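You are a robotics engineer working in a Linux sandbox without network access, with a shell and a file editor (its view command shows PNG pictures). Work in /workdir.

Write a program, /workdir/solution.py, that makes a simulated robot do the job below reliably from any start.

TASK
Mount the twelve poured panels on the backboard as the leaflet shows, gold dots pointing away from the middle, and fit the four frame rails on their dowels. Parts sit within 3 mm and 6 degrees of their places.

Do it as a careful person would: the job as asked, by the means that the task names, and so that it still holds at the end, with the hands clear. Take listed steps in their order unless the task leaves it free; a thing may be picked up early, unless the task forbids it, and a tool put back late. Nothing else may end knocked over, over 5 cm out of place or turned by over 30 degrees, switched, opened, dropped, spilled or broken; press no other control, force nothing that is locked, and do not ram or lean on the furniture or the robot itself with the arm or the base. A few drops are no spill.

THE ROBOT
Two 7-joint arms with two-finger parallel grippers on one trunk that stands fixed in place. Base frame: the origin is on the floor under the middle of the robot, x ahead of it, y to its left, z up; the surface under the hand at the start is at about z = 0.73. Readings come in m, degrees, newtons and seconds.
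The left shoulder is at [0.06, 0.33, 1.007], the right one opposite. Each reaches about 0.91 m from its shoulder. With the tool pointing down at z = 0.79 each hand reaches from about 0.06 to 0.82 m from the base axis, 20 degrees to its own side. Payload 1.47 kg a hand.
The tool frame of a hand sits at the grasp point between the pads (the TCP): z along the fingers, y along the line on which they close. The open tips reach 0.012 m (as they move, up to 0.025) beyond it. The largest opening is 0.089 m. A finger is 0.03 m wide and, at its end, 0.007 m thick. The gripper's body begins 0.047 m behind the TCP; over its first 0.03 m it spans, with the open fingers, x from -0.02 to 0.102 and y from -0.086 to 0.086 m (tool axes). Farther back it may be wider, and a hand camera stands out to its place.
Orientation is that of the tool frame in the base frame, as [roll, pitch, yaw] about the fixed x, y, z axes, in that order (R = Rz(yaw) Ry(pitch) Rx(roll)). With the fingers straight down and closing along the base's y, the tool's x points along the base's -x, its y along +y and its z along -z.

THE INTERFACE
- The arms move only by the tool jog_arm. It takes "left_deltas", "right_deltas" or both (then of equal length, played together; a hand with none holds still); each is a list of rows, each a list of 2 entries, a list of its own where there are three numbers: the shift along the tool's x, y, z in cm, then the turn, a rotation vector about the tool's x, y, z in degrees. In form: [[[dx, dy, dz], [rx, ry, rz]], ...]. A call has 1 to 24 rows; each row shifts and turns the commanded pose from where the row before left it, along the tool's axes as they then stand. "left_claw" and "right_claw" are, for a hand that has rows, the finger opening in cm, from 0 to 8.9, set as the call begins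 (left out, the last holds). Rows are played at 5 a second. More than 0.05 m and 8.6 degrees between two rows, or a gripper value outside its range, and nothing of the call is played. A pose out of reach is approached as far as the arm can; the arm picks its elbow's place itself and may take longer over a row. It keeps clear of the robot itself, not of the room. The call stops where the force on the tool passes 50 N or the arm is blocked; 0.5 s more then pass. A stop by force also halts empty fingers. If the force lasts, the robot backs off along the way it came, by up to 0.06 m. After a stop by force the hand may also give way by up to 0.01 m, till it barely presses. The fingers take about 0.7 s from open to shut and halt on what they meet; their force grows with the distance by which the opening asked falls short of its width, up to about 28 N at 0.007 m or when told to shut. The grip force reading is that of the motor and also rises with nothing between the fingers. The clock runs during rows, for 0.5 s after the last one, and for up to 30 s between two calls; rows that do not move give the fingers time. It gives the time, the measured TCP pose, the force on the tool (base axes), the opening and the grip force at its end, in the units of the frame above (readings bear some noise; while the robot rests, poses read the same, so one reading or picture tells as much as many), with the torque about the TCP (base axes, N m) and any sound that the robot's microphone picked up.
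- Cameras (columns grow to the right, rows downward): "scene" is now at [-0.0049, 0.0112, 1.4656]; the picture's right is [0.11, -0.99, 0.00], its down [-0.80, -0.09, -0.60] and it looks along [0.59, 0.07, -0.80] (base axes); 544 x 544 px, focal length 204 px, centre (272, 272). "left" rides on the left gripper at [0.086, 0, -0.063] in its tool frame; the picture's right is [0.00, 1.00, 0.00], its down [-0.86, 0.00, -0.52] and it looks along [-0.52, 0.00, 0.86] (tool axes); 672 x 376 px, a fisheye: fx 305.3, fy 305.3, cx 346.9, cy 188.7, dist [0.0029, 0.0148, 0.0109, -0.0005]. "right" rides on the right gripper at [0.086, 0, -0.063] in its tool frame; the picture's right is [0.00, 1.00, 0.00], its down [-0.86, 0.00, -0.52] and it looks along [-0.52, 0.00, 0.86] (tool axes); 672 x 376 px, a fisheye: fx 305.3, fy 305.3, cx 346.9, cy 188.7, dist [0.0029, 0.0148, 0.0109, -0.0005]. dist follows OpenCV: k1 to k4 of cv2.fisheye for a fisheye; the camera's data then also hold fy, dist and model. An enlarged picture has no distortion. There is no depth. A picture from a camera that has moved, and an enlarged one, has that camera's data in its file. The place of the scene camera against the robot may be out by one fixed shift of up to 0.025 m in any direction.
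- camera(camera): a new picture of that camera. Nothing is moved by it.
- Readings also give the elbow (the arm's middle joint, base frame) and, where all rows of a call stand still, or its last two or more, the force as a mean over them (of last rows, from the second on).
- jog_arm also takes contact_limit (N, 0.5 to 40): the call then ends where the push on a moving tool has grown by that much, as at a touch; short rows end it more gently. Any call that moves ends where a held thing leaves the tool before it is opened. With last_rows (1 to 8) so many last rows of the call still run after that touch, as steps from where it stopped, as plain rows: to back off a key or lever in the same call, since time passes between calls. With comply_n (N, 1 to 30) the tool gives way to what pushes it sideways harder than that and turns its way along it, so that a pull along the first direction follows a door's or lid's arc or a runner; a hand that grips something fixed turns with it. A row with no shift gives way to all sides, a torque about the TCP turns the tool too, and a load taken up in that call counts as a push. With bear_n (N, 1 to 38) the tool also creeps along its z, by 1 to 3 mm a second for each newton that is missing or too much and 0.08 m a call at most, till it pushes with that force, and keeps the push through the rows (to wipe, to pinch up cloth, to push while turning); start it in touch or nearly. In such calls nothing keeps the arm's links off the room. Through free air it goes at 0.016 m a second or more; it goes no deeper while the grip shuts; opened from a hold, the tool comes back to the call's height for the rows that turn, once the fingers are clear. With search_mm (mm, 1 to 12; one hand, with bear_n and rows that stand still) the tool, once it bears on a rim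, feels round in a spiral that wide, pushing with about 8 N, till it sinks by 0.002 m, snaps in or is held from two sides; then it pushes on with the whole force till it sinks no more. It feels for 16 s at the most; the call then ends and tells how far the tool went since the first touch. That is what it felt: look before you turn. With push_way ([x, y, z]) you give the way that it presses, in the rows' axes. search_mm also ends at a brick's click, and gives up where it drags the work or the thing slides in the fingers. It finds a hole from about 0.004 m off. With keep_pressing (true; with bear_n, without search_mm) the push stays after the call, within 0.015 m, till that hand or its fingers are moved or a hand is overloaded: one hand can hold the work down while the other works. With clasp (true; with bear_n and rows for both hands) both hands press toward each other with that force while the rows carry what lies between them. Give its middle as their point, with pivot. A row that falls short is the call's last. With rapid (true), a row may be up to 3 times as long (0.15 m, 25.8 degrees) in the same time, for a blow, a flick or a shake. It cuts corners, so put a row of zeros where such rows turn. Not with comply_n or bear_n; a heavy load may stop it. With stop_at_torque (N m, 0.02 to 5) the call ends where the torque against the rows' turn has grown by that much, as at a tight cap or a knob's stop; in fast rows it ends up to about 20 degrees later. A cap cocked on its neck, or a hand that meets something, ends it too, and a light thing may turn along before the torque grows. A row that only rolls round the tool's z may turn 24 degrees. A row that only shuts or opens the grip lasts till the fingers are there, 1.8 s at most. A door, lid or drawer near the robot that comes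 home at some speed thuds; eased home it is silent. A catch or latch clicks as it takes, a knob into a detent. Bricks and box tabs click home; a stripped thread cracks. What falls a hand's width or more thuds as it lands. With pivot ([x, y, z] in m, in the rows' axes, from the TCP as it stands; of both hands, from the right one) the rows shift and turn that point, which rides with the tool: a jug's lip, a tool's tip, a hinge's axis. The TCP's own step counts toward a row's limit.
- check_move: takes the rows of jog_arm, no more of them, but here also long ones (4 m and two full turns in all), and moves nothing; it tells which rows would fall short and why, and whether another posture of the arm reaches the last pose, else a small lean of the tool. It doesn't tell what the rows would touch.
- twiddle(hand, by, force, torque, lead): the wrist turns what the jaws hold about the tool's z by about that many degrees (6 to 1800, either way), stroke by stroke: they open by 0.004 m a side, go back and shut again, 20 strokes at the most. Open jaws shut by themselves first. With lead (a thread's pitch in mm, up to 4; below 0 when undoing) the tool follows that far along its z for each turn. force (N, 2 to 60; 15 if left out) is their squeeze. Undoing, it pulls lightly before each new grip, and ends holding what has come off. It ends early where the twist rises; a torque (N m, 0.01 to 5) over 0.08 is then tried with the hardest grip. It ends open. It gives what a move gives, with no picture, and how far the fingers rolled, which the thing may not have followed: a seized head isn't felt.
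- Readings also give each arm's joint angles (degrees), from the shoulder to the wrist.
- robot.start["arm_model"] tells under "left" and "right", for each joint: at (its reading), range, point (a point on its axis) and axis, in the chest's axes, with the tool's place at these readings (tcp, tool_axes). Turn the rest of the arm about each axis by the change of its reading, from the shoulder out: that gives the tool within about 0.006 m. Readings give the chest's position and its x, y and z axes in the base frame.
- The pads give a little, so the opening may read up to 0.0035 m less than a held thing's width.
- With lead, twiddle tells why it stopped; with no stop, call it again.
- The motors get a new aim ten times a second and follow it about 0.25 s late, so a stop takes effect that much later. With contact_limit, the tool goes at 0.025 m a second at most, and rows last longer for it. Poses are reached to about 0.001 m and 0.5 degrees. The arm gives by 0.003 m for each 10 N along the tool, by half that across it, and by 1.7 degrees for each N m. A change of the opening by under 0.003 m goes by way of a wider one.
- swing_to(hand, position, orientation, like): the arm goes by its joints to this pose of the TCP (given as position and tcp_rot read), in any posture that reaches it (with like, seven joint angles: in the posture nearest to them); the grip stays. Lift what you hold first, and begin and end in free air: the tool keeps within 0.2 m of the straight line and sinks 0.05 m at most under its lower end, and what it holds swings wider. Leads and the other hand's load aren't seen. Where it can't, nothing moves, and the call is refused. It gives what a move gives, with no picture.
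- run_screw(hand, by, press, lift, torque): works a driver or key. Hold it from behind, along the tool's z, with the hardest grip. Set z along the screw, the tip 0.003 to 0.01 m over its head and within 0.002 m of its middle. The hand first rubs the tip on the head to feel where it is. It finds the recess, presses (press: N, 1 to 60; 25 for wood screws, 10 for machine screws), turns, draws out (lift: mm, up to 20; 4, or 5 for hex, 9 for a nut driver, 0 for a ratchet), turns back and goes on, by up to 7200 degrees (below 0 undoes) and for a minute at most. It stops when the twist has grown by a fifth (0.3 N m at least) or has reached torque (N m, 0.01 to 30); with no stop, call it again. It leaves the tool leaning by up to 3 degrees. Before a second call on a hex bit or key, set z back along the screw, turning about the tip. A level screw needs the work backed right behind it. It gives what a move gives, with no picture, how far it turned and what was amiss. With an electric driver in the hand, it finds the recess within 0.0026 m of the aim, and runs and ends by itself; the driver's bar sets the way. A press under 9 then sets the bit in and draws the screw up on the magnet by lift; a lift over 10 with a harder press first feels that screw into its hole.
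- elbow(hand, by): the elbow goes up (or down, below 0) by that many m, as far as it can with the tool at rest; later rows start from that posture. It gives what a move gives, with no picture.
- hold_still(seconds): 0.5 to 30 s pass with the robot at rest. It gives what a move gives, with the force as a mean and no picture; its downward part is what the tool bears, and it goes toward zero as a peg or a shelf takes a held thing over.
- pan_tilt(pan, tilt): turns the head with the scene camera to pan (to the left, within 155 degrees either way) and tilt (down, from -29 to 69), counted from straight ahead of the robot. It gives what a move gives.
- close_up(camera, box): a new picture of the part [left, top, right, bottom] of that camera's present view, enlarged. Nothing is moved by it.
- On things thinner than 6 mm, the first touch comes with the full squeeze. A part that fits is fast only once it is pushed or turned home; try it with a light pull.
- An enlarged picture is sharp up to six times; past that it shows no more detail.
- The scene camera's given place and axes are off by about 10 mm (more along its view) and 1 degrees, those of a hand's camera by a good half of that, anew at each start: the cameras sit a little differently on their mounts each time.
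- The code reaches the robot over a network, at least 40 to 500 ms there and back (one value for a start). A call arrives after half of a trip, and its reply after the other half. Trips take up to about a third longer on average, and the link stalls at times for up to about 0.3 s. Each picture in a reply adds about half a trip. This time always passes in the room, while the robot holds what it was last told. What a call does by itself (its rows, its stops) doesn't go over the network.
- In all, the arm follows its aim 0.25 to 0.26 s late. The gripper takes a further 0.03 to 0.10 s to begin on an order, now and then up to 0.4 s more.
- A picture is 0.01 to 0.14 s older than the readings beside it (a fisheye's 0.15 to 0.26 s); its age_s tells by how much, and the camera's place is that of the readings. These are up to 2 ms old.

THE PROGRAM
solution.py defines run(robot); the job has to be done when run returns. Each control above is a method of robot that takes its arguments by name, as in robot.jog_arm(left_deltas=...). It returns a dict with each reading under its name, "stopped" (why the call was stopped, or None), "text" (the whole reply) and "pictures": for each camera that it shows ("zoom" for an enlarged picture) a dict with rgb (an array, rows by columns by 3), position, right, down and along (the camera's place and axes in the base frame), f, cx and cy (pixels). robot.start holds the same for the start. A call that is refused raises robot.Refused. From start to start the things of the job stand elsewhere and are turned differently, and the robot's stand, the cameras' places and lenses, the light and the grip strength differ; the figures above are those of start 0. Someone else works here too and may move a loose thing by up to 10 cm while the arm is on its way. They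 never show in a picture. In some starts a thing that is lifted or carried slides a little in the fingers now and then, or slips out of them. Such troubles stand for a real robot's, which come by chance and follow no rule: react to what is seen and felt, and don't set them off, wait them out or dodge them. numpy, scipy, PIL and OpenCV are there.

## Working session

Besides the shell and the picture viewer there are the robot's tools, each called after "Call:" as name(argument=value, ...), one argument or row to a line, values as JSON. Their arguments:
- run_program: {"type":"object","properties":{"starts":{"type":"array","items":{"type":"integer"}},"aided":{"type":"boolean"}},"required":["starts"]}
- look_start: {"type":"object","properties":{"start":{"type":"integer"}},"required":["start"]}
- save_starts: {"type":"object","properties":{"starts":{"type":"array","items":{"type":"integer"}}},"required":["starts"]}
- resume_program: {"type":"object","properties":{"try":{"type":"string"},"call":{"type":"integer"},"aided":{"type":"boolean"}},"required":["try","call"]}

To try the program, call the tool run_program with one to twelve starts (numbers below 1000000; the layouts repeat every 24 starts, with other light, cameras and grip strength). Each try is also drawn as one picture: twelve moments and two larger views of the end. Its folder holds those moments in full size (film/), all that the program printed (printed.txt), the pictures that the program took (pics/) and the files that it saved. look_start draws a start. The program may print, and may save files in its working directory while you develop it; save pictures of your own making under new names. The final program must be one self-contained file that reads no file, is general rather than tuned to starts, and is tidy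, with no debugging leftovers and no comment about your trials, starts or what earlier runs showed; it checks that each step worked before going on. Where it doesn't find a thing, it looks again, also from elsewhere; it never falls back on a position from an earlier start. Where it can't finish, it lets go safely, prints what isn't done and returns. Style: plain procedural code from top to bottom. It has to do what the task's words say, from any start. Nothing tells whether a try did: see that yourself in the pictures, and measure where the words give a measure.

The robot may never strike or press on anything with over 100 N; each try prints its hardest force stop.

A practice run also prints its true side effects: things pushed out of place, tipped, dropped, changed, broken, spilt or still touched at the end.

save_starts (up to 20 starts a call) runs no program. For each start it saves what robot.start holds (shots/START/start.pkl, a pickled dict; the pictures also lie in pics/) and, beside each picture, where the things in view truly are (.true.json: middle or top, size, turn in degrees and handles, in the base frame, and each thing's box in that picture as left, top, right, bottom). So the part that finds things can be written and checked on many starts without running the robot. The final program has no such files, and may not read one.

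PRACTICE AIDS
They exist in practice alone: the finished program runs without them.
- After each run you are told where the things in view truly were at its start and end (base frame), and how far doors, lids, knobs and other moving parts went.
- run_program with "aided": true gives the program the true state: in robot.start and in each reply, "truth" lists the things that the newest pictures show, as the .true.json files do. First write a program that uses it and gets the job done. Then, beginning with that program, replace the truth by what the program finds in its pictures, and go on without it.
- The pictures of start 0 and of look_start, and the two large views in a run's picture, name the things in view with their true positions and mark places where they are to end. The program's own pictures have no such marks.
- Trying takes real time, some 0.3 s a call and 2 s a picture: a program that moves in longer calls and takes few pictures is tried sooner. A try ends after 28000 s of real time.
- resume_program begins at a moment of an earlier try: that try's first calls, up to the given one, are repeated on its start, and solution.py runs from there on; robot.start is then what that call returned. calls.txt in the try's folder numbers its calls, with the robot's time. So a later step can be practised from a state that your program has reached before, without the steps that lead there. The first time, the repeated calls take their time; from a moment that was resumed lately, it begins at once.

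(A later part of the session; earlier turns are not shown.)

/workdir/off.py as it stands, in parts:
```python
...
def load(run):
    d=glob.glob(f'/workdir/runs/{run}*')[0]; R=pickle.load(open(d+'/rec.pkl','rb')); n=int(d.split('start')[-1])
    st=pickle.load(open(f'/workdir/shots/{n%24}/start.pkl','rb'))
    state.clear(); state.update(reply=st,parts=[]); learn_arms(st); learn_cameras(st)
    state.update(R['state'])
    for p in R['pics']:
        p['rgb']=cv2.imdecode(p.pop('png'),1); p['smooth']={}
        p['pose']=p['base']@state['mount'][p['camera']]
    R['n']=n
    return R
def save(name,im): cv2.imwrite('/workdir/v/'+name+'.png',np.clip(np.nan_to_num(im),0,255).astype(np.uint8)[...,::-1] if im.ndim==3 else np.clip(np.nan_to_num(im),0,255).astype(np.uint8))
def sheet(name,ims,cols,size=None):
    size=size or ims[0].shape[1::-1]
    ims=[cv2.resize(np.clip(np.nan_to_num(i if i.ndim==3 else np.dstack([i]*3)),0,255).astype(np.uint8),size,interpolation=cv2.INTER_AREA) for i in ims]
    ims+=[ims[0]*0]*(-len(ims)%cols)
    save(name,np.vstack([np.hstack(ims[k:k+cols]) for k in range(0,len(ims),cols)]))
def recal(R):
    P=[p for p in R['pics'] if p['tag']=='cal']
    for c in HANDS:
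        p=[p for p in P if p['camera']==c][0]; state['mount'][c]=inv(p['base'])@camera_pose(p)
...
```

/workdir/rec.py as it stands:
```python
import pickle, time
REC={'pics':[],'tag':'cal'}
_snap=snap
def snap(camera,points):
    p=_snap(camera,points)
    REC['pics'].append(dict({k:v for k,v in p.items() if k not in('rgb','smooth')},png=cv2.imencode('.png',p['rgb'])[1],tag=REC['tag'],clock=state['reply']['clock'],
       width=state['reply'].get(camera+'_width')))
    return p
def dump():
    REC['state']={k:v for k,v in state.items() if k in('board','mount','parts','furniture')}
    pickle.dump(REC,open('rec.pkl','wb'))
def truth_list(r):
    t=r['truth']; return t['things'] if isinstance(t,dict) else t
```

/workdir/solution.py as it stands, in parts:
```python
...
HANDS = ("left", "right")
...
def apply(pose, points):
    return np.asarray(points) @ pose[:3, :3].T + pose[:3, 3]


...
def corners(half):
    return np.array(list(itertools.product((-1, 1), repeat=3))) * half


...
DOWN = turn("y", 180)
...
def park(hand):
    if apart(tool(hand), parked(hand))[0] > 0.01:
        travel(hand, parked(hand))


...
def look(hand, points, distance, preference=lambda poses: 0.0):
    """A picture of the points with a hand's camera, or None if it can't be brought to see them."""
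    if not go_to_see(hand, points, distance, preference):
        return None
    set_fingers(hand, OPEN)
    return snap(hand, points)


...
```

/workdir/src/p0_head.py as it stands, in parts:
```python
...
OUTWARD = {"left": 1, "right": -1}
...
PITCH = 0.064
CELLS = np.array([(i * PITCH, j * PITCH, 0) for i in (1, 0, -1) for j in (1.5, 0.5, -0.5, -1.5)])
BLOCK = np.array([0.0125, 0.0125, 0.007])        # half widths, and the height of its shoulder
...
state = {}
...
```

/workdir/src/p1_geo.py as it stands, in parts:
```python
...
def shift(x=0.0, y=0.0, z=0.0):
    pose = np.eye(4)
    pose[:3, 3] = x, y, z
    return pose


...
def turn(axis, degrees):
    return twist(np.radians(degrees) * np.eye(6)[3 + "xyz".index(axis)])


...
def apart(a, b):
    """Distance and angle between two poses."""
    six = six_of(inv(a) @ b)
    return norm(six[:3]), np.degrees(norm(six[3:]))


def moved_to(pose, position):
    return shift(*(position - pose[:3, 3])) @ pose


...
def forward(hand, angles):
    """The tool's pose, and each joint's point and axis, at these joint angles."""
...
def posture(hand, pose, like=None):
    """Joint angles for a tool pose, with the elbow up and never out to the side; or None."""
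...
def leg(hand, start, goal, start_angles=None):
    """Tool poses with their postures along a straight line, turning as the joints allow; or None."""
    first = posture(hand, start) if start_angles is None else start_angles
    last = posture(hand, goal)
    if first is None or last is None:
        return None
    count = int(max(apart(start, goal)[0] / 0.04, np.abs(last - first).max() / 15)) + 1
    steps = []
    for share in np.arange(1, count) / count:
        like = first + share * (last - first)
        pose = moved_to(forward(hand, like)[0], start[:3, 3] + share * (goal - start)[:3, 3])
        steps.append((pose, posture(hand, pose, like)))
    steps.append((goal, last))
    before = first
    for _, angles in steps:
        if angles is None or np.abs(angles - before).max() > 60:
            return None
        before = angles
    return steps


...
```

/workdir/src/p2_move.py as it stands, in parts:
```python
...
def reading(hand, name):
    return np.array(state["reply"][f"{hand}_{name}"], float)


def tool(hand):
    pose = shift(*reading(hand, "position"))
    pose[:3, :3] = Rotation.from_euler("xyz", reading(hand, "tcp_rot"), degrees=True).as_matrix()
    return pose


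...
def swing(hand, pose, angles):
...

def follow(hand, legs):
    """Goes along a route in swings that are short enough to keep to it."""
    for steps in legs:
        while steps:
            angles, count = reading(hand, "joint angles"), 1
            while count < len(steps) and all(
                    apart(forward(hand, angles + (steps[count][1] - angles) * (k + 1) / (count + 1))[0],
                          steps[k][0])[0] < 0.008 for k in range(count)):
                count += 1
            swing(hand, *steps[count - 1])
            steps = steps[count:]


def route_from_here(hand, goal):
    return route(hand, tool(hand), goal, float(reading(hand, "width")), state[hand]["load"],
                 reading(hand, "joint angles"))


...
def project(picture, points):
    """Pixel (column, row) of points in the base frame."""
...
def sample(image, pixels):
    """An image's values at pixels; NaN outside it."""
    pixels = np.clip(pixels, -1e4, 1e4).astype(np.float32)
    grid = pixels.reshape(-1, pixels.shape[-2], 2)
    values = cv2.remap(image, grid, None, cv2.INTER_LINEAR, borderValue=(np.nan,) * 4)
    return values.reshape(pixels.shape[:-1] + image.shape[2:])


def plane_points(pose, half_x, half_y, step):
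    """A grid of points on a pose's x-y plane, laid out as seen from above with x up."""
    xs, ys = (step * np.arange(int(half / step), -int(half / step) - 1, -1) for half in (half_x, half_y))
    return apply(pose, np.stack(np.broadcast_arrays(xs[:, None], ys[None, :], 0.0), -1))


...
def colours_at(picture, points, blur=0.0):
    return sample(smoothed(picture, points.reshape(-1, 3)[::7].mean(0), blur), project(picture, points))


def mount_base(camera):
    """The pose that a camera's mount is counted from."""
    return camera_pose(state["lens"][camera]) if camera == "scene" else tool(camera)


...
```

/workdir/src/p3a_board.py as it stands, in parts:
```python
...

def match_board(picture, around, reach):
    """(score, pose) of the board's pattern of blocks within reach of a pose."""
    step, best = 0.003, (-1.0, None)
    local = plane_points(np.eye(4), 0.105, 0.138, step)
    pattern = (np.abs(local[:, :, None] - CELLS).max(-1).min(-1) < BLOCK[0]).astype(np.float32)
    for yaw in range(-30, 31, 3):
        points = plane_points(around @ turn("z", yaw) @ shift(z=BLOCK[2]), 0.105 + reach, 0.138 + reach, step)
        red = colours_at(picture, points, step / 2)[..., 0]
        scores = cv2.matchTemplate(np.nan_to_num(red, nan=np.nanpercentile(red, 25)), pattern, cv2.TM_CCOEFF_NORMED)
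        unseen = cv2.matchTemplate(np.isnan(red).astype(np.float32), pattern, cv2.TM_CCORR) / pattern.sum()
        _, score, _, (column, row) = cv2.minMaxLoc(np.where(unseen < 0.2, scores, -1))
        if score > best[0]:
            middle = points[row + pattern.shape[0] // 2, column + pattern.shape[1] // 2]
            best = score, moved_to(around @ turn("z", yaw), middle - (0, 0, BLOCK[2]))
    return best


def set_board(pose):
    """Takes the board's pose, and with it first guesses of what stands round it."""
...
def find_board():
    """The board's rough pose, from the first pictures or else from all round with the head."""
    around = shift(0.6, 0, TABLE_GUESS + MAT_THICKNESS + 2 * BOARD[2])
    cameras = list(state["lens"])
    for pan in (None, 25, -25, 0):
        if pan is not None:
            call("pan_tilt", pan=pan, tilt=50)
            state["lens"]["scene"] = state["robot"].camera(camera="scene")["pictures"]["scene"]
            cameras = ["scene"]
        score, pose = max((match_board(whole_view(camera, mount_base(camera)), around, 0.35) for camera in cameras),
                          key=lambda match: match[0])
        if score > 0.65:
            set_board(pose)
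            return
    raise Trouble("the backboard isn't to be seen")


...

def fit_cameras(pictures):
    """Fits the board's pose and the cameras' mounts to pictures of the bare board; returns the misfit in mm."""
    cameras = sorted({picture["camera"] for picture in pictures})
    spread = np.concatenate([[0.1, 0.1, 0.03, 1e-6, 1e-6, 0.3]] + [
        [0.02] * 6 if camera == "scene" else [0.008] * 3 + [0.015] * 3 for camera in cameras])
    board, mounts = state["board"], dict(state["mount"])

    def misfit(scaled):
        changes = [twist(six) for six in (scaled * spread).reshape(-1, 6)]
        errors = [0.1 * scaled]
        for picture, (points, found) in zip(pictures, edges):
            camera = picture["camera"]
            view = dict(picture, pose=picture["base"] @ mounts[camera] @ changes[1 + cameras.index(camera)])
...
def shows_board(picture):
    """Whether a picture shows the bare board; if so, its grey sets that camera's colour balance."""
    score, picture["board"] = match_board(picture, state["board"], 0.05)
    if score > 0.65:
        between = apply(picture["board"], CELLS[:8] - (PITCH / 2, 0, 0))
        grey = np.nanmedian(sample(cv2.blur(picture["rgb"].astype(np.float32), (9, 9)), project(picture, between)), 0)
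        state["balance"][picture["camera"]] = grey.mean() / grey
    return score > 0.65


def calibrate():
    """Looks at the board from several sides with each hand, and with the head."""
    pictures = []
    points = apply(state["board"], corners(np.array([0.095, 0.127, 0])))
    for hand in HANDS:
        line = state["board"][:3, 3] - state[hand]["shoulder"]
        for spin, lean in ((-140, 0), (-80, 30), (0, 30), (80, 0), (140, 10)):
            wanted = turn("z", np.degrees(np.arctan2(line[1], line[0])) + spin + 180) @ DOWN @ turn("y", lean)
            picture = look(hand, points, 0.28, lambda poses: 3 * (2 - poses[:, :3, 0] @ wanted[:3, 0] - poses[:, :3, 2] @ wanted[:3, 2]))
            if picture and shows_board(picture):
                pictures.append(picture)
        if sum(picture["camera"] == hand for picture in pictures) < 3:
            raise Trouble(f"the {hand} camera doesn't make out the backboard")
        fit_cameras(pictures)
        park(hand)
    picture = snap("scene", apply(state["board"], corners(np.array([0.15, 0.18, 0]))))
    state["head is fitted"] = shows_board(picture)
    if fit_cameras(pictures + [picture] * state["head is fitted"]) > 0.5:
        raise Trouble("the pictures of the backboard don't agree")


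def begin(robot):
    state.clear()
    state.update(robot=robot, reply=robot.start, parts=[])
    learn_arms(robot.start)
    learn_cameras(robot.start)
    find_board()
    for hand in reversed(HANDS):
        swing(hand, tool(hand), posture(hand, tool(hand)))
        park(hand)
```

```bash
cd /workdir && export OMP_NUM_THREADS=1 OPENBLAS_NUM_THREADS=1 && python - <<'E'
p='src/p3a_board.py'; s=open(p).read()
s=s.replace('''        swing(hand, tool(hand), posture(hand, tool(hand)))
''','')
s=s.replace('''def match_board(picture, around, reach):
    """(score, pose) of the board's pattern of blocks within reach of a pose."""''','''def match_board(picture, around, reach, yaws, heights):
    """(score, pose) of the board's pattern of blocks within reach of a pose."""''')
s=s.replace('''    for yaw in range(-30, 31, 3):
        points = plane_points(around @ turn("z", yaw) @ shift(z=BLOCK[2]), 0.105 + reach, 0.138 + reach, step)
''','''    for yaw, height in itertools.product(yaws, heights):
        points = plane_points(around @ turn("z", yaw) @ shift(z=BLOCK[2] + height), 0.105 + reach, 0.138 + reach, step)
''')
s=s.replace("mount_base(camera)), around, 0.35) for camera in cameras),\n                          key","mount_base(camera)), around, 0.35,\n                                       range(-30, 31, 3), (-0.015, 0.015)) for camera in cameras),\n                          key")
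s=s.replace('''match_board(picture, state["board"], 0.05)''','''match_board(picture, state["board"], 0.06, range(-4, 5, 2), np.arange(-0.05, 0.051, 0.005))''')
s=s.replace('''[0.02] * 6 if camera == "scene" else [0.008] * 3 + [0.015] * 3''','''[0.025] * 6 if camera == "scene" else [0.015] * 6''')
s=s.replace('''        if score > 0.65:
            set_board(pose)''','''        if score > 0.65:
            set_board(moved_to(pose, np.r_[pose[:2, 3], around[2, 3]]))''')
s=s.replace("np.array([0.095, 0.127, 0])","np.array([0.1, 0.13, 0])")
open(p,'w').write(s)
p='src/p1_geo.py'; s=open(p).read()
s=s.replace('np.abs(angles - before).max() > 60','np.abs(angles - before).max() > 100')
open(p,'w').write(s)
p='src/p2_move.py'; s=open(p).read()
a=s.index('def follow'); b=s.index('def route_from_here')
s=s[:a]+'''def on_course(hand, angles, steps):
    """Whether one swing to the last of these steps keeps the tool and the elbow to those before it."""
    for k, (pose, wanted) in enumerate(steps[:-1]):
        passing, points, _ = forward(hand, angles + (steps[-1][1] - angles) * (k + 1) / len(steps))
        if apart(passing, pose)[0] > 0.008 or OUTWARD[hand] * (points - forward(hand, wanted)[1])[3, 1] > 0.012:
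            return False
    return True


def follow(hand, legs):
    """Goes along a route in swings that are short enough to keep to it."""
    for steps in legs:
        while steps:
            count = 1
            while count < len(steps) and on_course(hand, reading(hand, "joint angles"), steps[:count + 1]):
                count += 1
            swing(hand, *steps[count - 1])
            steps = steps[count:]


'''+s[b:]
open(p,'w').write(s)
E
sed -i 's/0.095, 0.127/0.1, 0.13/' mock.py; python mock.py
```

```text
0 [0.49 0.07] 5 0.002 27 -0.345 0.93 180/0 -90/0 -0/24 30/12 90/0 -90/0 -0/24 -0/24 90/24 180/12 3
1 [0.65 0.1 ] 5 -0.001 26 -0.337 0.93 180/0 -90/0 -0/24 90/0 90/0 -90/12 -0/24 -0/24 90/24 180/12 3
2 [0.5  0.05] 6 0.001 27 -0.344 0.93 180/0 -90/0 -0/24 -0/12 90/0 -90/0 -0/24 -0/24 90/0 180/12 3
3 [0.54 0.03] 5 0.0 27 -0.345 0.93 180/0 -90/0 -0/24 30/12 90/0 -90/0 -0/24 -0/24 90/0 180/12 3
4 [0.58 0.12] 5 -0.002 25 -0.344 0.93 180/0 -90/0 -0/24 90/0 90/0 -90/0 -0/24 -0/24 90/24 180/0 3
5 [0.63 0.  ] 7 -0.001 29 -0.338 0.93 180/0 -90/24 -0/24 -0/12 90/0 -90/0 -0/24 -0/24 90/0 180/0 3
6 [ 0.69 -0.  ] 5 0.0 27 -0.338 0.93 180/0 -150/12 -0/24 90/0 90/0 -90/0 -0/24 -0/24 90/24 180/0 3
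7 [0.59 0.16] 6 -0.006 28 -0.345 0.93 180/0 -90/24 -0/24 90/0 90/0 -90/0 -0/12 -0/24 90/24 180/0 3
8 [0.68 0.  ] 7 -0.0 29 -0.339 0.93 180/0 180/0 -0/24 90/0 90/0 -90/0 -0/24 -0/24 150/12 180/0 3
9 [0.63 0.03] 5 0.002 27 -0.339 0.93 180/0 -90/24 -0/24 90/0 90/0 -90/0 -0/24 -0/24 90/0 180/0 3
10 [0.63 0.03] 7 -0.0 28 -0.339 0.93 180/0 -90/24 -0/24 90/0 90/0 -90/0 -0/24 -0/24 90/0 180/0 3
11 [0.68 0.11] 5 -0.0 26 -0.343 0.93 180/0 -90/0 -0/24 90/0 90/0 180/12 -0/24 -0/24 180/12 180/12 2
12 [0.72 0.09] 6 0.001 25 -0.338 0.93 180/0 -90/0 -0/24 90/0 90/0 180/12 -0/24 -0/24 180/12 180/12 2
13 [0.64 0.  ] 5 0.0 27 -0.338 0.93 180/0 -90/24 -0/24 90/0 90/0 -90/0 -0/24 -0/24 90/0 180/0 3
14 [0.65 0.1 ] 6 -0.002 25 -0.338 0.93 180/0 -90/0 -0/24 90/0 90/0 -90/12 -0/24 -0/24 180/12 180/12 3
15 [0.55 0.05] 5 0.001 29 -0.346 0.93 180/0 -90/0 -0/24 30/12 90/0 -90/0 -0/24 -0/24 90/0 180/12 3
16 [0.53 0.1 ] 6 0.002 25 -0.344 0.93 180/0 -90/0 -0/24 90/0 90/0 -90/0 -0/24 -0/24 180/0 180/0 2
17 [0.63 0.12] 5 0.0 24 -0.343 0.93 180/0 -90/0 -0/24 90/0 90/0 -90/0 -0/24 -0/24 180/12 180/12 3
18 [0.5  0.05] 5 -0.002 27 -0.344 0.93 180/0 -90/24 -0/24 30/12 90/0 -90/0 -0/24 -0/24 90/0 180/12 3
19 [0.49 0.11] 6 -0.0 26 -0.346 0.93 180/0 -90/24 -0/24 30/12 90/0 -90/0 -0/24 -0/24 180/0 180/12 2
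20 [0.61 0.07] 6 0.0 27 -0.342 0.93 180/0 -90/24 -0/24 90/0 90/0 -90/0 -0/24 -0/24 90/0 180/0 2
21 [0.6  0.15] 5 -0.0 28 -0.346 0.93 180/0 -90/24 -0/24 90/0 90/0 -90/0 -0/24 -0/24 90/24 180/0 3
22 [0.63 0.05] 5 -0.0 27 -0.34 0.93 180/0 -90/24 -0/24 90/0 90/0 -90/0 -0/24 -0/24 90/0 180/0 2
23 [0.66 0.01] 5 0.0 28 -0.34 0.93 180/0 -90/0 -0/24 90/0 90/0 -90/0 -0/24 -0/24 90/0 180/0 2
41 [0.65 0.1 ] 6 -0.002 28 -0.337 0.93 180/0 -90/24 -0/24 90/0 90/0 -90/12 -0/24 -0/24 90/24 180/12 2
```

```bash
cd /workdir && export OMP_NUM_THREADS=1 OPENBLAS_NUM_THREADS=1 && python - <<'E'
p='src/p3a_board.py'; s=open(p).read()
a=s.index('''    points = apply(state["board"], corners(np.array([0.1, 0.13, 0])))'''); b=s.index('''        if sum(picture["camera"] == hand''')
s=s[:a]+'''    for hand in HANDS:
        for yaw, lean in ((190, 24), (190, -12), (270, 12), (0, 24), (90, 0)):
            wanted = (turn("z", yaw * OUTWARD[hand] + 180) @ DOWN @ turn("y", lean))[:3, :3]
            picture = look(hand, apply(state["board"], corners(np.array([0.1, 0.13, 0]))), 0.28,
                           lambda poses: 3 * (3 - (poses[:, :3, :3] * wanted).sum((1, 2))))
            if picture and shows_board(picture):
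                pictures.append(picture)
                fit_cameras(pictures)
'''+s[b:]
s=s.replace('''        fit_cameras(pictures)
        park(hand)''','''        park(hand)''')
open(p,'w').write(s)
E
cat src/p*.py devlib.py rec.py ds.py > solution.py
```

```text
(no output)
```

Call:
run_program(
  starts=[41,30,39,31,28,33],
  aided=true,
)

```text
start 41: the program ran to its end; ended at 293 s after 170 calls; force stops 0; side effects: none; picture: runs/011_start41/film.png
truly, at the start (base frame, m): purple poured panel middle [0.577, -0.256, 0.749], turned 176.0 degrees; blue poured panel middle [0.797, 0.412, 0.744], turned -33.0 degrees; teal poured panel middle [0.63, -0.347, 0.747], turned 17.0 degrees; green poured panel middle [0.752, 0.53, 0.749], turned 154.0 degrees; pink poured panel middle [0.522, -0.333, 0.749], turned -143.0 degrees; black poured panel middle [0.53, 0.365, 0.749], turned -87.0 degrees; white poured panel middle [0.703, -0.275, 0.749], turned -97.0 degrees; yellow poured panel middle [0.618, 0.512, 0.749], turned 126.0 degrees; red poured panel middle [0.65, 0.351, 0.749], turned 5.0 degrees; orange poured panel middle [0.753, -0.156, 0.749], turned -103.0 degrees; brown poured panel middle [0.529, 0.495, 0.749], turned -156.0 degrees; grey poured panel middle [0.549, -0.175, 0.749], turned 3.0 degrees; long frame rail middle [0.412, 0.351, 0.739], turned 89.0 degrees; long frame rail middle [0.46, -0.065, 0.755], turned -90.0 degrees; short frame rail middle [0.626, 0.273, 0.755], turned -179.0 degrees; short frame rail middle [0.63, -0.1, 0.755], turned 0.0 degrees
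truly, at the end (base frame, m): purple poured panel middle [0.577, -0.256, 0.749], turned 176.0 degrees; blue poured panel middle [0.797, 0.412, 0.744], turned -33.0 degrees; teal poured panel middle [0.63, -0.347, 0.747], turned 17.0 degrees; green poured panel middle [0.752, 0.53, 0.749], turned 154.0 degrees; pink poured panel middle [0.522, -0.333, 0.749], turned -143.0 degrees; black poured panel middle [0.53, 0.365, 0.749], turned -87.0 degrees; white poured panel middle [0.703, -0.275, 0.749], turned -97.0 degrees; yellow poured panel middle [0.618, 0.512, 0.749], turned 126.0 degrees; red poured panel middle [0.65, 0.351, 0.749], turned 5.0 degrees; orange poured panel middle [0.753, -0.156, 0.749], turned -103.0 degrees; brown poured panel middle [0.529, 0.495, 0.749], turned -156.0 degrees; grey poured panel middle [0.549, -0.175, 0.749], turned 3.0 degrees; long frame rail middle [0.412, 0.351, 0.739], turned 89.0 degrees; long frame rail middle [0.46, -0.065, 0.755], turned -90.0 degrees; short frame rail middle [0.626, 0.273, 0.755], turned -179.0 degrees; short frame rail middle [0.63, -0.1, 0.755], turned 0.0 degrees
board [0.6453, 0.0997, 0.7499, 0.0, 0.0, -0.0012] t 97.2 87 11
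leaflet [0.274, -0.007, 0.1, -0.017, -1.048, -0.026]
t 292.6 218

start 30: the program ran to its end; ended at 288 s after 178 calls; force stops 0; side effects: none; picture: runs/011_start30/film.png
truly, at the start (base frame, m): purple poured panel middle [0.596, -0.35, 0.749], turned 98.0 degrees; blue poured panel middle [0.735, 0.424, 0.749], turned 161.0 degrees; teal poured panel middle [0.813, -0.402, 0.749], turned -33.0 degrees; green poured panel middle [0.659, 0.447, 0.747], turned -102.0 degrees; pink poured panel middle [0.689, -0.371, 0.749], turned -17.0 degrees; black poured panel middle [0.653, 0.347, 0.749], turned -173.0 degrees; white poured panel middle [0.849, -0.274, 0.744], turned -30.0 degrees; yellow poured panel middle [0.568, 0.312, 0.749], turned -45.0 degrees; red poured panel middle [0.718, 0.276, 0.749], turned -8.0 degrees; orange poured panel middle [0.677, -0.448, 0.747], turned 172.0 degrees; brown poured panel middle [0.556, 0.412, 0.749], turned 120.0 degrees; grey poured panel middle [0.584, -0.432, 0.749], turned 162.0 degrees; long frame rail middle [0.51, 0.165, 0.755], turned -90.0 degrees; long frame rail middle [0.51, -0.165, 0.755], turned -90.0 degrees; short frame rail middle [0.849, 0.319, 0.751], turned -61.0 degrees; short frame rail middle [0.68, -0.2, 0.755], turned 0.0 degrees
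truly, at the end (base frame, m): purple poured panel middle [0.596, -0.35, 0.749], turned 98.0 degrees; blue poured panel middle [0.735, 0.424, 0.749], turned 161.0 degrees; teal poured panel middle [0.813, -0.402, 0.749], turned -33.0 degrees; green poured panel middle [0.659, 0.447, 0.747], turned -102.0 degrees; pink poured panel middle [0.689, -0.371, 0.749], turned -17.0 degrees; black poured panel middle [0.653, 0.347, 0.749], turned -173.0 degrees; white poured panel middle [0.849, -0.274, 0.744], turned -30.0 degrees; yellow poured panel middle [0.568, 0.312, 0.749], turned -45.0 degrees; red poured panel middle [0.718, 0.276, 0.749], turned -8.0 degrees; orange poured panel middle [0.677, -0.448, 0.747], turned 172.0 degrees; brown poured panel middle [0.556, 0.412, 0.749], turned 120.0 degrees; grey poured panel middle [0.584, -0.432, 0.749], turned 162.0 degrees; long frame rail middle [0.51, 0.165, 0.755], turned -90.0 degrees; long frame rail middle [0.51, -0.165, 0.755], turned -90.0 degrees; short frame rail middle [0.849, 0.319, 0.751], turned -61.0 degrees; short frame rail middle [0.68, -0.2, 0.755], turned 0.0 degrees
board [0.695, -0.0001, 0.7519, 0.0, 0.0, 0.0009] t 98.8 85 11
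leaflet [0.247, -0.01, 0.099, 0.009, -1.045, 0.022]
t 287.7 211

start 39: the program ran to its end; ended at 292 s after 182 calls; force stops 0; side effects: none; picture: runs/011_start39/film.png
truly, at the start (base frame, m): purple poured panel middle [0.694, -0.245, 0.744], turned -19.0 degrees; blue poured panel middle [0.69, 0.309, 0.745], turned 134.0 degrees; teal poured panel middle [0.512, -0.364, 0.749], turned 41.0 degrees; green poured panel middle [0.353, 0.453, 0.749], turned 93.0 degrees; pink poured panel middle [0.661, -0.151, 0.749], turned 67.0 degrees; black poured panel middle [0.43, 0.315, 0.749], turned -87.0 degrees; white poured panel middle [0.421, -0.25, 0.749], turned 59.0 degrees; yellow poured panel middle [0.659, 0.451, 0.749], turned 82.0 degrees; red poured panel middle [0.548, 0.404, 0.749], turned 95.0 degrees; orange poured panel middle [0.565, -0.215, 0.749], turned -25.0 degrees; brown poured panel middle [0.469, 0.441, 0.749], turned 141.0 degrees; grey poured panel middle [0.498, -0.289, 0.749], turned -95.0 degrees; long frame rail middle [0.36, 0.215, 0.755], turned -90.0 degrees; long frame rail middle [0.36, -0.325, 0.755], turned -91.0 degrees; short frame rail middle [0.484, 0.257, 0.755], turned -177.0 degrees; short frame rail middle [0.368, -0.05, 0.755], turned -99.0 degrees
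truly, at the end (base frame, m): purple poured panel middle [0.73, -0.305, 0.738], turned 4.0 degrees; blue poured panel middle [0.69, 0.309, 0.745], turned 134.0 degrees; teal poured panel middle [0.512, -0.364, 0.749], turned 41.0 degrees; green poured panel middle [0.353, 0.453, 0.749], turned 93.0 degrees; pink poured panel middle [0.661, -0.151, 0.749], turned 67.0 degrees; black poured panel middle [0.43, 0.315, 0.749], turned -87.0 degrees; white poured panel middle [0.421, -0.25, 0.749], turned 59.0 degrees; yellow poured panel middle [0.659, 0.451, 0.749], turned 82.0 degrees; red poured panel middle [0.548, 0.404, 0.749], turned 95.0 degrees; orange poured panel middle [0.565, -0.215, 0.749], turned -25.0 degrees; brown poured panel middle [0.469, 0.441, 0.749], turned 141.0 degrees; grey poured panel middle [0.498, -0.289, 0.749], turned -95.0 degrees; long frame rail middle [0.36, 0.215, 0.755], turned -90.0 degrees; long frame rail middle [0.36, -0.325, 0.755], turned -91.0 degrees; short frame rail middle [0.484, 0.257, 0.755], turned -177.0 degrees; short frame rail middle [0.368, -0.05, 0.755], turned -99.0 degrees
board [0.545, 0.0498, 0.7515, 0.0, -0.0, -0.0006] t 99.5 89 11
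leaflet [0.298, -0.004, 0.099, -0.024, -1.044, -0.04]
t 292.1 220

start 31: the program ran to its end; ended at 304 s after 183 calls; force stops 0; side effects: none; picture: runs/011_start31/film.png
truly, at the start (base frame, m): purple poured panel middle [0.403, -0.257, 0.749], turned 112.0 degrees; blue poured panel middle [0.658, 0.354, 0.749], turned -90.0 degrees; teal poured panel middle [0.73, -0.19, 0.747], turned -125.0 degrees; green poured panel middle [0.497, 0.601, 0.746], turned 74.0 degrees; pink poured panel middle [0.456, -0.137, 0.749], turned 89.0 degrees; black poured panel middle [0.583, 0.57, 0.749], turned -6.0 degrees; white poured panel middle [0.575, -0.279, 0.749], turned -37.0 degrees; yellow poured panel middle [0.475, 0.41, 0.749], turned 134.0 degrees; red poured panel middle [0.606, 0.441, 0.749], turned 48.0 degrees; orange poured panel middle [0.553, -0.128, 0.749], turned -101.0 degrees; brown poured panel middle [0.448, 0.516, 0.749], turned 95.0 degrees; grey poured panel middle [0.691, -0.285, 0.749], turned -65.0 degrees; long frame rail middle [0.41, 0.315, 0.755], turned -90.0 degrees; long frame rail middle [0.356, 0.041, 0.744], turned 95.0 degrees; short frame rail middle [0.706, 0.477, 0.755], turned 90.0 degrees; short frame rail middle [0.551, -0.046, 0.755], turned 172.0 degrees
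truly, at the end (base frame, m): purple poured panel middle [0.403, -0.257, 0.749], turned 112.0 degrees; blue poured panel middle [0.658, 0.354, 0.749], turned -90.0 degrees; teal poured panel middle [0.73, -0.19, 0.747], turned -125.0 degrees; green poured panel middle [0.497, 0.601, 0.746], turned 74.0 degrees; pink poured panel middle [0.456, -0.137, 0.749], turned 89.0 degrees; black poured panel middle [0.583, 0.57, 0.749], turned -6.0 degrees; white poured panel middle [0.575, -0.279, 0.749], turned -37.0 degrees; yellow poured panel middle [0.475, 0.41, 0.749], turned 134.0 degrees; red poured panel middle [0.606, 0.441, 0.749], turned 48.0 degrees; orange poured panel middle [0.553, -0.128, 0.749], turned -101.0 degrees; brown poured panel middle [0.448, 0.516, 0.749], turned 95.0 degrees; grey poured panel middle [0.691, -0.285, 0.749], turned -65.0 degrees; long frame rail middle [0.41, 0.315, 0.755], turned -90.0 degrees; long frame rail middle [0.356, 0.041, 0.744], turned 95.0 degrees; short frame rail middle [0.706, 0.477, 0.755], turned 90.0 degrees; short frame rail middle [0.551, -0.046, 0.755], turned 172.0 degrees
board [0.595, 0.1499, 0.7519, -0.0, 0.0, -0.0016] t 95.4 83 11
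leaflet [0.274, 0.002, 0.099, -0.001, -1.044, -0.001]
t 303.8 219

start 28: the program ran to its end; ended at 265 s after 172 calls; force stops 0; side effects: none; picture: runs/011_start28/film.png
truly, at the start (base frame, m): purple poured panel middle [0.738, -0.119, 0.744], turned 1.0 degrees; blue poured panel middle [0.393, 0.513, 0.749], turned -165.0 degrees; teal poured panel middle [0.553, -0.121, 0.749], turned -84.0 degrees; green poured panel middle [0.483, 0.517, 0.749], turned 168.0 degrees; pink poured panel middle [0.639, -0.28, 0.749], turned 83.0 degrees; black poured panel middle [0.559, 0.417, 0.749], turned 21.0 degrees; white poured panel middle [0.732, -0.198, 0.746], turned 75.0 degrees; yellow poured panel middle [0.692, 0.544, 0.749], turned 156.0 degrees; red poured panel middle [0.578, 0.57, 0.749], turned 17.0 degrees; orange poured panel middle [0.482, -0.225, 0.749], turned -88.0 degrees; brown poured panel middle [0.657, 0.426, 0.749], turned -53.0 degrees; grey poured panel middle [0.48, -0.115, 0.749], turned -177.0 degrees; long frame rail middle [0.364, 0.237, 0.744], turned 92.0 degrees; long frame rail middle [0.39, -0.137, 0.755], turned 96.0 degrees; short frame rail middle [0.452, 0.194, 0.755], turned -88.0 degrees; short frame rail middle [0.58, -0.05, 0.755], turned 0.0 degrees
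truly, at the end (base frame, m): purple poured panel middle [0.738, -0.119, 0.744], turned 1.0 degrees; blue poured panel middle [0.393, 0.513, 0.749], turned -165.0 degrees; teal poured panel middle [0.553, -0.121, 0.749], turned -84.0 degrees; green poured panel middle [0.483, 0.517, 0.749], turned 168.0 degrees; pink poured panel middle [0.639, -0.28, 0.749], turned 83.0 degrees; black poured panel middle [0.559, 0.417, 0.749], turned 21.0 degrees; white poured panel middle [0.732, -0.198, 0.746], turned 75.0 degrees; yellow poured panel middle [0.692, 0.544, 0.749], turned 156.0 degrees; red poured panel middle [0.578, 0.57, 0.749], turned 17.0 degrees; orange poured panel middle [0.482, -0.225, 0.749], turned -88.0 degrees; brown poured panel middle [0.657, 0.426, 0.749], turned -53.0 degrees; grey poured panel middle [0.48, -0.115, 0.749], turned -177.0 degrees; long frame rail middle [0.364, 0.237, 0.744], turned 92.0 degrees; long frame rail middle [0.39, -0.137, 0.755], turned 96.0 degrees; short frame rail middle [0.452, 0.194, 0.755], turned -88.0 degrees; short frame rail middle [0.58, -0.05, 0.755], turned 0.0 degrees
board [0.5952, 0.1498, 0.7517, -0.0, 0.0, -0.0013] t 91.5 86 11
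leaflet [0.289, -0.005, 0.099, -0.043, -1.043, -0.076]
t 265.0 209

start 33: the program ran to its end; ended at 340 s after 191 calls; force stops 0; side effects: none; picture: runs/011_start33/film.png
truly, at the start (base frame, m): purple poured panel middle [0.73, -0.225, 0.747], turned -36.0 degrees; blue poured panel middle [0.492, 0.357, 0.749], turned 85.0 degrees; teal poured panel middle [0.48, -0.388, 0.749], turned 133.0 degrees; green poured panel middle [0.561, 0.437, 0.749], turned -66.0 degrees; pink poured panel middle [0.461, -0.264, 0.749], turned -12.0 degrees; black poured panel middle [0.386, 0.42, 0.749], turned -171.0 degrees; white poured panel middle [0.538, -0.219, 0.749], turned -63.0 degrees; yellow poured panel middle [0.748, 0.306, 0.738], turned 95.0 degrees; red poured panel middle [0.674, 0.5, 0.747], turned -157.0 degrees; orange poured panel middle [0.614, -0.223, 0.749], turned 86.0 degrees; brown poured panel middle [0.471, 0.471, 0.749], turned -107.0 degrees; grey poured panel middle [0.573, -0.387, 0.749], turned -56.0 degrees; long frame rail middle [0.41, 0.215, 0.755], turned -90.0 degrees; long frame rail middle [0.41, -0.115, 0.755], turned -90.0 degrees; short frame rail middle [0.607, 0.244, 0.755], turned 175.0 degrees; short frame rail middle [0.58, -0.15, 0.755], turned 0.0 degrees
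truly, at the end (base frame, m): purple poured panel middle [0.73, -0.225, 0.747], turned -36.0 degrees; blue poured panel middle [0.492, 0.357, 0.749], turned 85.0 degrees; teal poured panel middle [0.48, -0.388, 0.749], turned 133.0 degrees; green poured panel middle [0.561, 0.437, 0.749], turned -66.0 degrees; pink poured panel middle [0.461, -0.264, 0.749], turned -12.0 degrees; black poured panel middle [0.386, 0.42, 0.749], turned -171.0 degrees; white poured panel middle [0.538, -0.219, 0.749], turned -63.0 degrees; yellow poured panel middle [0.748, 0.306, 0.738], turned 95.0 degrees; red poured panel middle [0.674, 0.5, 0.747], turned -157.0 degrees; orange poured panel middle [0.614, -0.223, 0.749], turned 86.0 degrees; brown poured panel middle [0.471, 0.471, 0.749], turned -107.0 degrees; grey poured panel middle [0.573, -0.387, 0.749], turned -56.0 degrees; long frame rail middle [0.41, 0.215, 0.755], turned -90.0 degrees; long frame rail middle [0.41, -0.115, 0.755], turned -90.0 degrees; short frame rail middle [0.607, 0.244, 0.755], turned 175.0 degrees; short frame rail middle [0.58, -0.15, 0.755], turned 0.0 degrees
board [0.5951, 0.0498, 0.7511, 0.0, 0.0, -0.001] t 106.6 92 11
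leaflet [0.294, -0.117, 0.099, 0.003, -1.047, 0.006]
t 339.4 241
```

```bash
cd /workdir && export OMP_NUM_THREADS=1 OPENBLAS_NUM_THREADS=1 && sed -i "s/('board','mount','parts','furniture')/('board','mount','parts','furniture','balance')/" rec.py && python - <<'E'
s=open('off.py').read()
s=s.replace("    R['n']=n\n","""    R['n']=n
    if 'balance' not in R['state']:
        for c in ('left','right','scene'):
            g=[]
            for p in R['pics']:
                if p['camera']==c and p['tag']=='cal':
                    g.append(np.nanmedian(sample(cv2.blur(p['rgb'].astype(np.float32),(9,9)),project(p,apply(state['board'],CELLS[:8]-(PITCH/2,0,0)))),0))
            if g: state['balance'][c]=g[-1].mean()/g[-1]
    if 'faces' in R:
        for p,f in zip(state['parts'],R['faces']): p['face']=f
""")
s+='''
RUNS=['009_start44','009_start46']+['011_start%d'%n for n in (41,30,39,31,28,33)]
TILES=((0.42,-0.14),(0.42,0.08),(0.17,0.08),(0.17,-0.14),(-0.17,-0.14),(-0.17,0.08),(-0.42,0.08),(-0.42,-0.14))
'''
open('off.py','w').write(s)
E
cat > t.py <<'E'
exec(open('off.py').read())
ims=[]
for run in RUNS:
    R=load(run); S=[p for p in R['pics'] if p['tag']=='survey']
    pts=plane_points(state['board']@shift(-0.02,0,0.005),0.29,0.62,0.002)
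    best=np.full(pts.shape[:2],9.); mos=np.zeros(pts.shape)
    for p in S:
        c=colours_at(p,pts,0.001); s=pts-p['pose'][:3,3]; sl=norm(s[...,:2],axis=-1)/-s[...,2]; sl[np.isnan(c[...,0])]=9
        mos[sl<best]=c[sl<best]; best=np.minimum(best,sl)
    ratio=(mos[...,2]+5)/(mos[...,0]+5)
    ims+=[mos,np.clip((0.9-ratio)/0.6,0,1)*255]
    out=[]
    for part in state['parts'][12:]:
        q=plane_points(part['pose']@shift(z=0.0),part['half'][0]-0.01,0.003,0.002); r=[]
        for p in S:
            c=colours_at(p,q).reshape(-1,3); r+=list(c[~np.isnan(c[:,0])])
        r=np.array(r); out.append(np.percentile(r[:,2]/r[:,0],(5,50,95)).round(2).tolist())
    tb=ratio[5:40,200:420]; tb=ratio[:,20:60][100:250]; 
    print(run,out,'table',np.percentile(ratio[60:250,-60:-35],(5,50,95)).round(2),[state['balance'][h].round(2) for h in HANDS])
sheet('a',ims[:8],2)
E
python t.py
```

```text
009_start44 [[0.53, 0.56, 0.58], [0.51, 0.53, 0.55], [0.52, 0.63, 0.7], [0.47, 0.53, 0.54]] table [0.62 0.82 1.01] [array([0.9 , 1.  , 1.12], dtype=float32), array([0.87, 1.01, 1.17], dtype=float32)]
009_start46 [[0.51, 0.54, 0.61], [0.51, 0.53, 0.57], [0.53, 0.54, 0.55], [0.51, 0.55, 0.58]] table [0.56 0.79 0.98] [array([0.95, 1.01, 1.05], dtype=float32), array([0.92, 1.01, 1.08], dtype=float32)]
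011_start41 [[0.47, 0.52, 0.67], [0.51, 0.53, 0.56], [0.53, 0.58, 0.64], [0.48, 0.56, 0.59]] table [0.54 0.8  0.98] [array([0.92, 1.  , 1.1 ], dtype=float32), array([0.91, 1.01, 1.1 ], dtype=float32)]
011_start30 [[0.52, 0.55, 0.61], [0.52, 0.55, 0.59], [0.49, 0.52, 0.54], [0.53, 0.58, 0.59]] table [0.53 0.78 0.96] [array([0.96, 1.01, 1.03], dtype=float32), array([1.01, 1.  , 0.99], dtype=float32)]
011_start39 [[0.55, 0.62, 0.76], [0.49, 0.51, 0.56], [0.53, 0.65, 0.8], [0.5, 0.55, 0.57]] table [0.5  0.78 0.95] [array([0.96, 1.01, 1.03], dtype=float32), array([1.01, 1.  , 0.99], dtype=float32)]
011_start31 [[0.51, 0.54, 0.61], [0.44, 0.53, 0.61], [0.56, 0.58, 0.59], [0.5, 0.57, 0.61]] table [0.52 0.78 0.95] [array([0.96, 1.02, 1.03], dtype=float32), array([0.98, 1.  , 1.02], dtype=float32)]
011_start28 [[0.51, 0.55, 0.63], [0.49, 0.52, 0.53], [0.49, 0.54, 0.57], [0.51, 0.59, 0.62]] table [0.57 0.8  0.97] [array([0.94, 1.01, 1.06], dtype=float32), array([0.94, 1.  , 1.07], dtype=float32)]
011_start33 [[0.55, 0.61, 0.68], [0.54, 0.56, 0.58], [0.56, 0.73, 0.82], [0.52, 0.64, 0.68]] table [0.57 0.81 1.01] [array([0.95, 1.01, 1.05], dtype=float32), array([0.97, 0.98, 1.05], dtype=float32)]
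```

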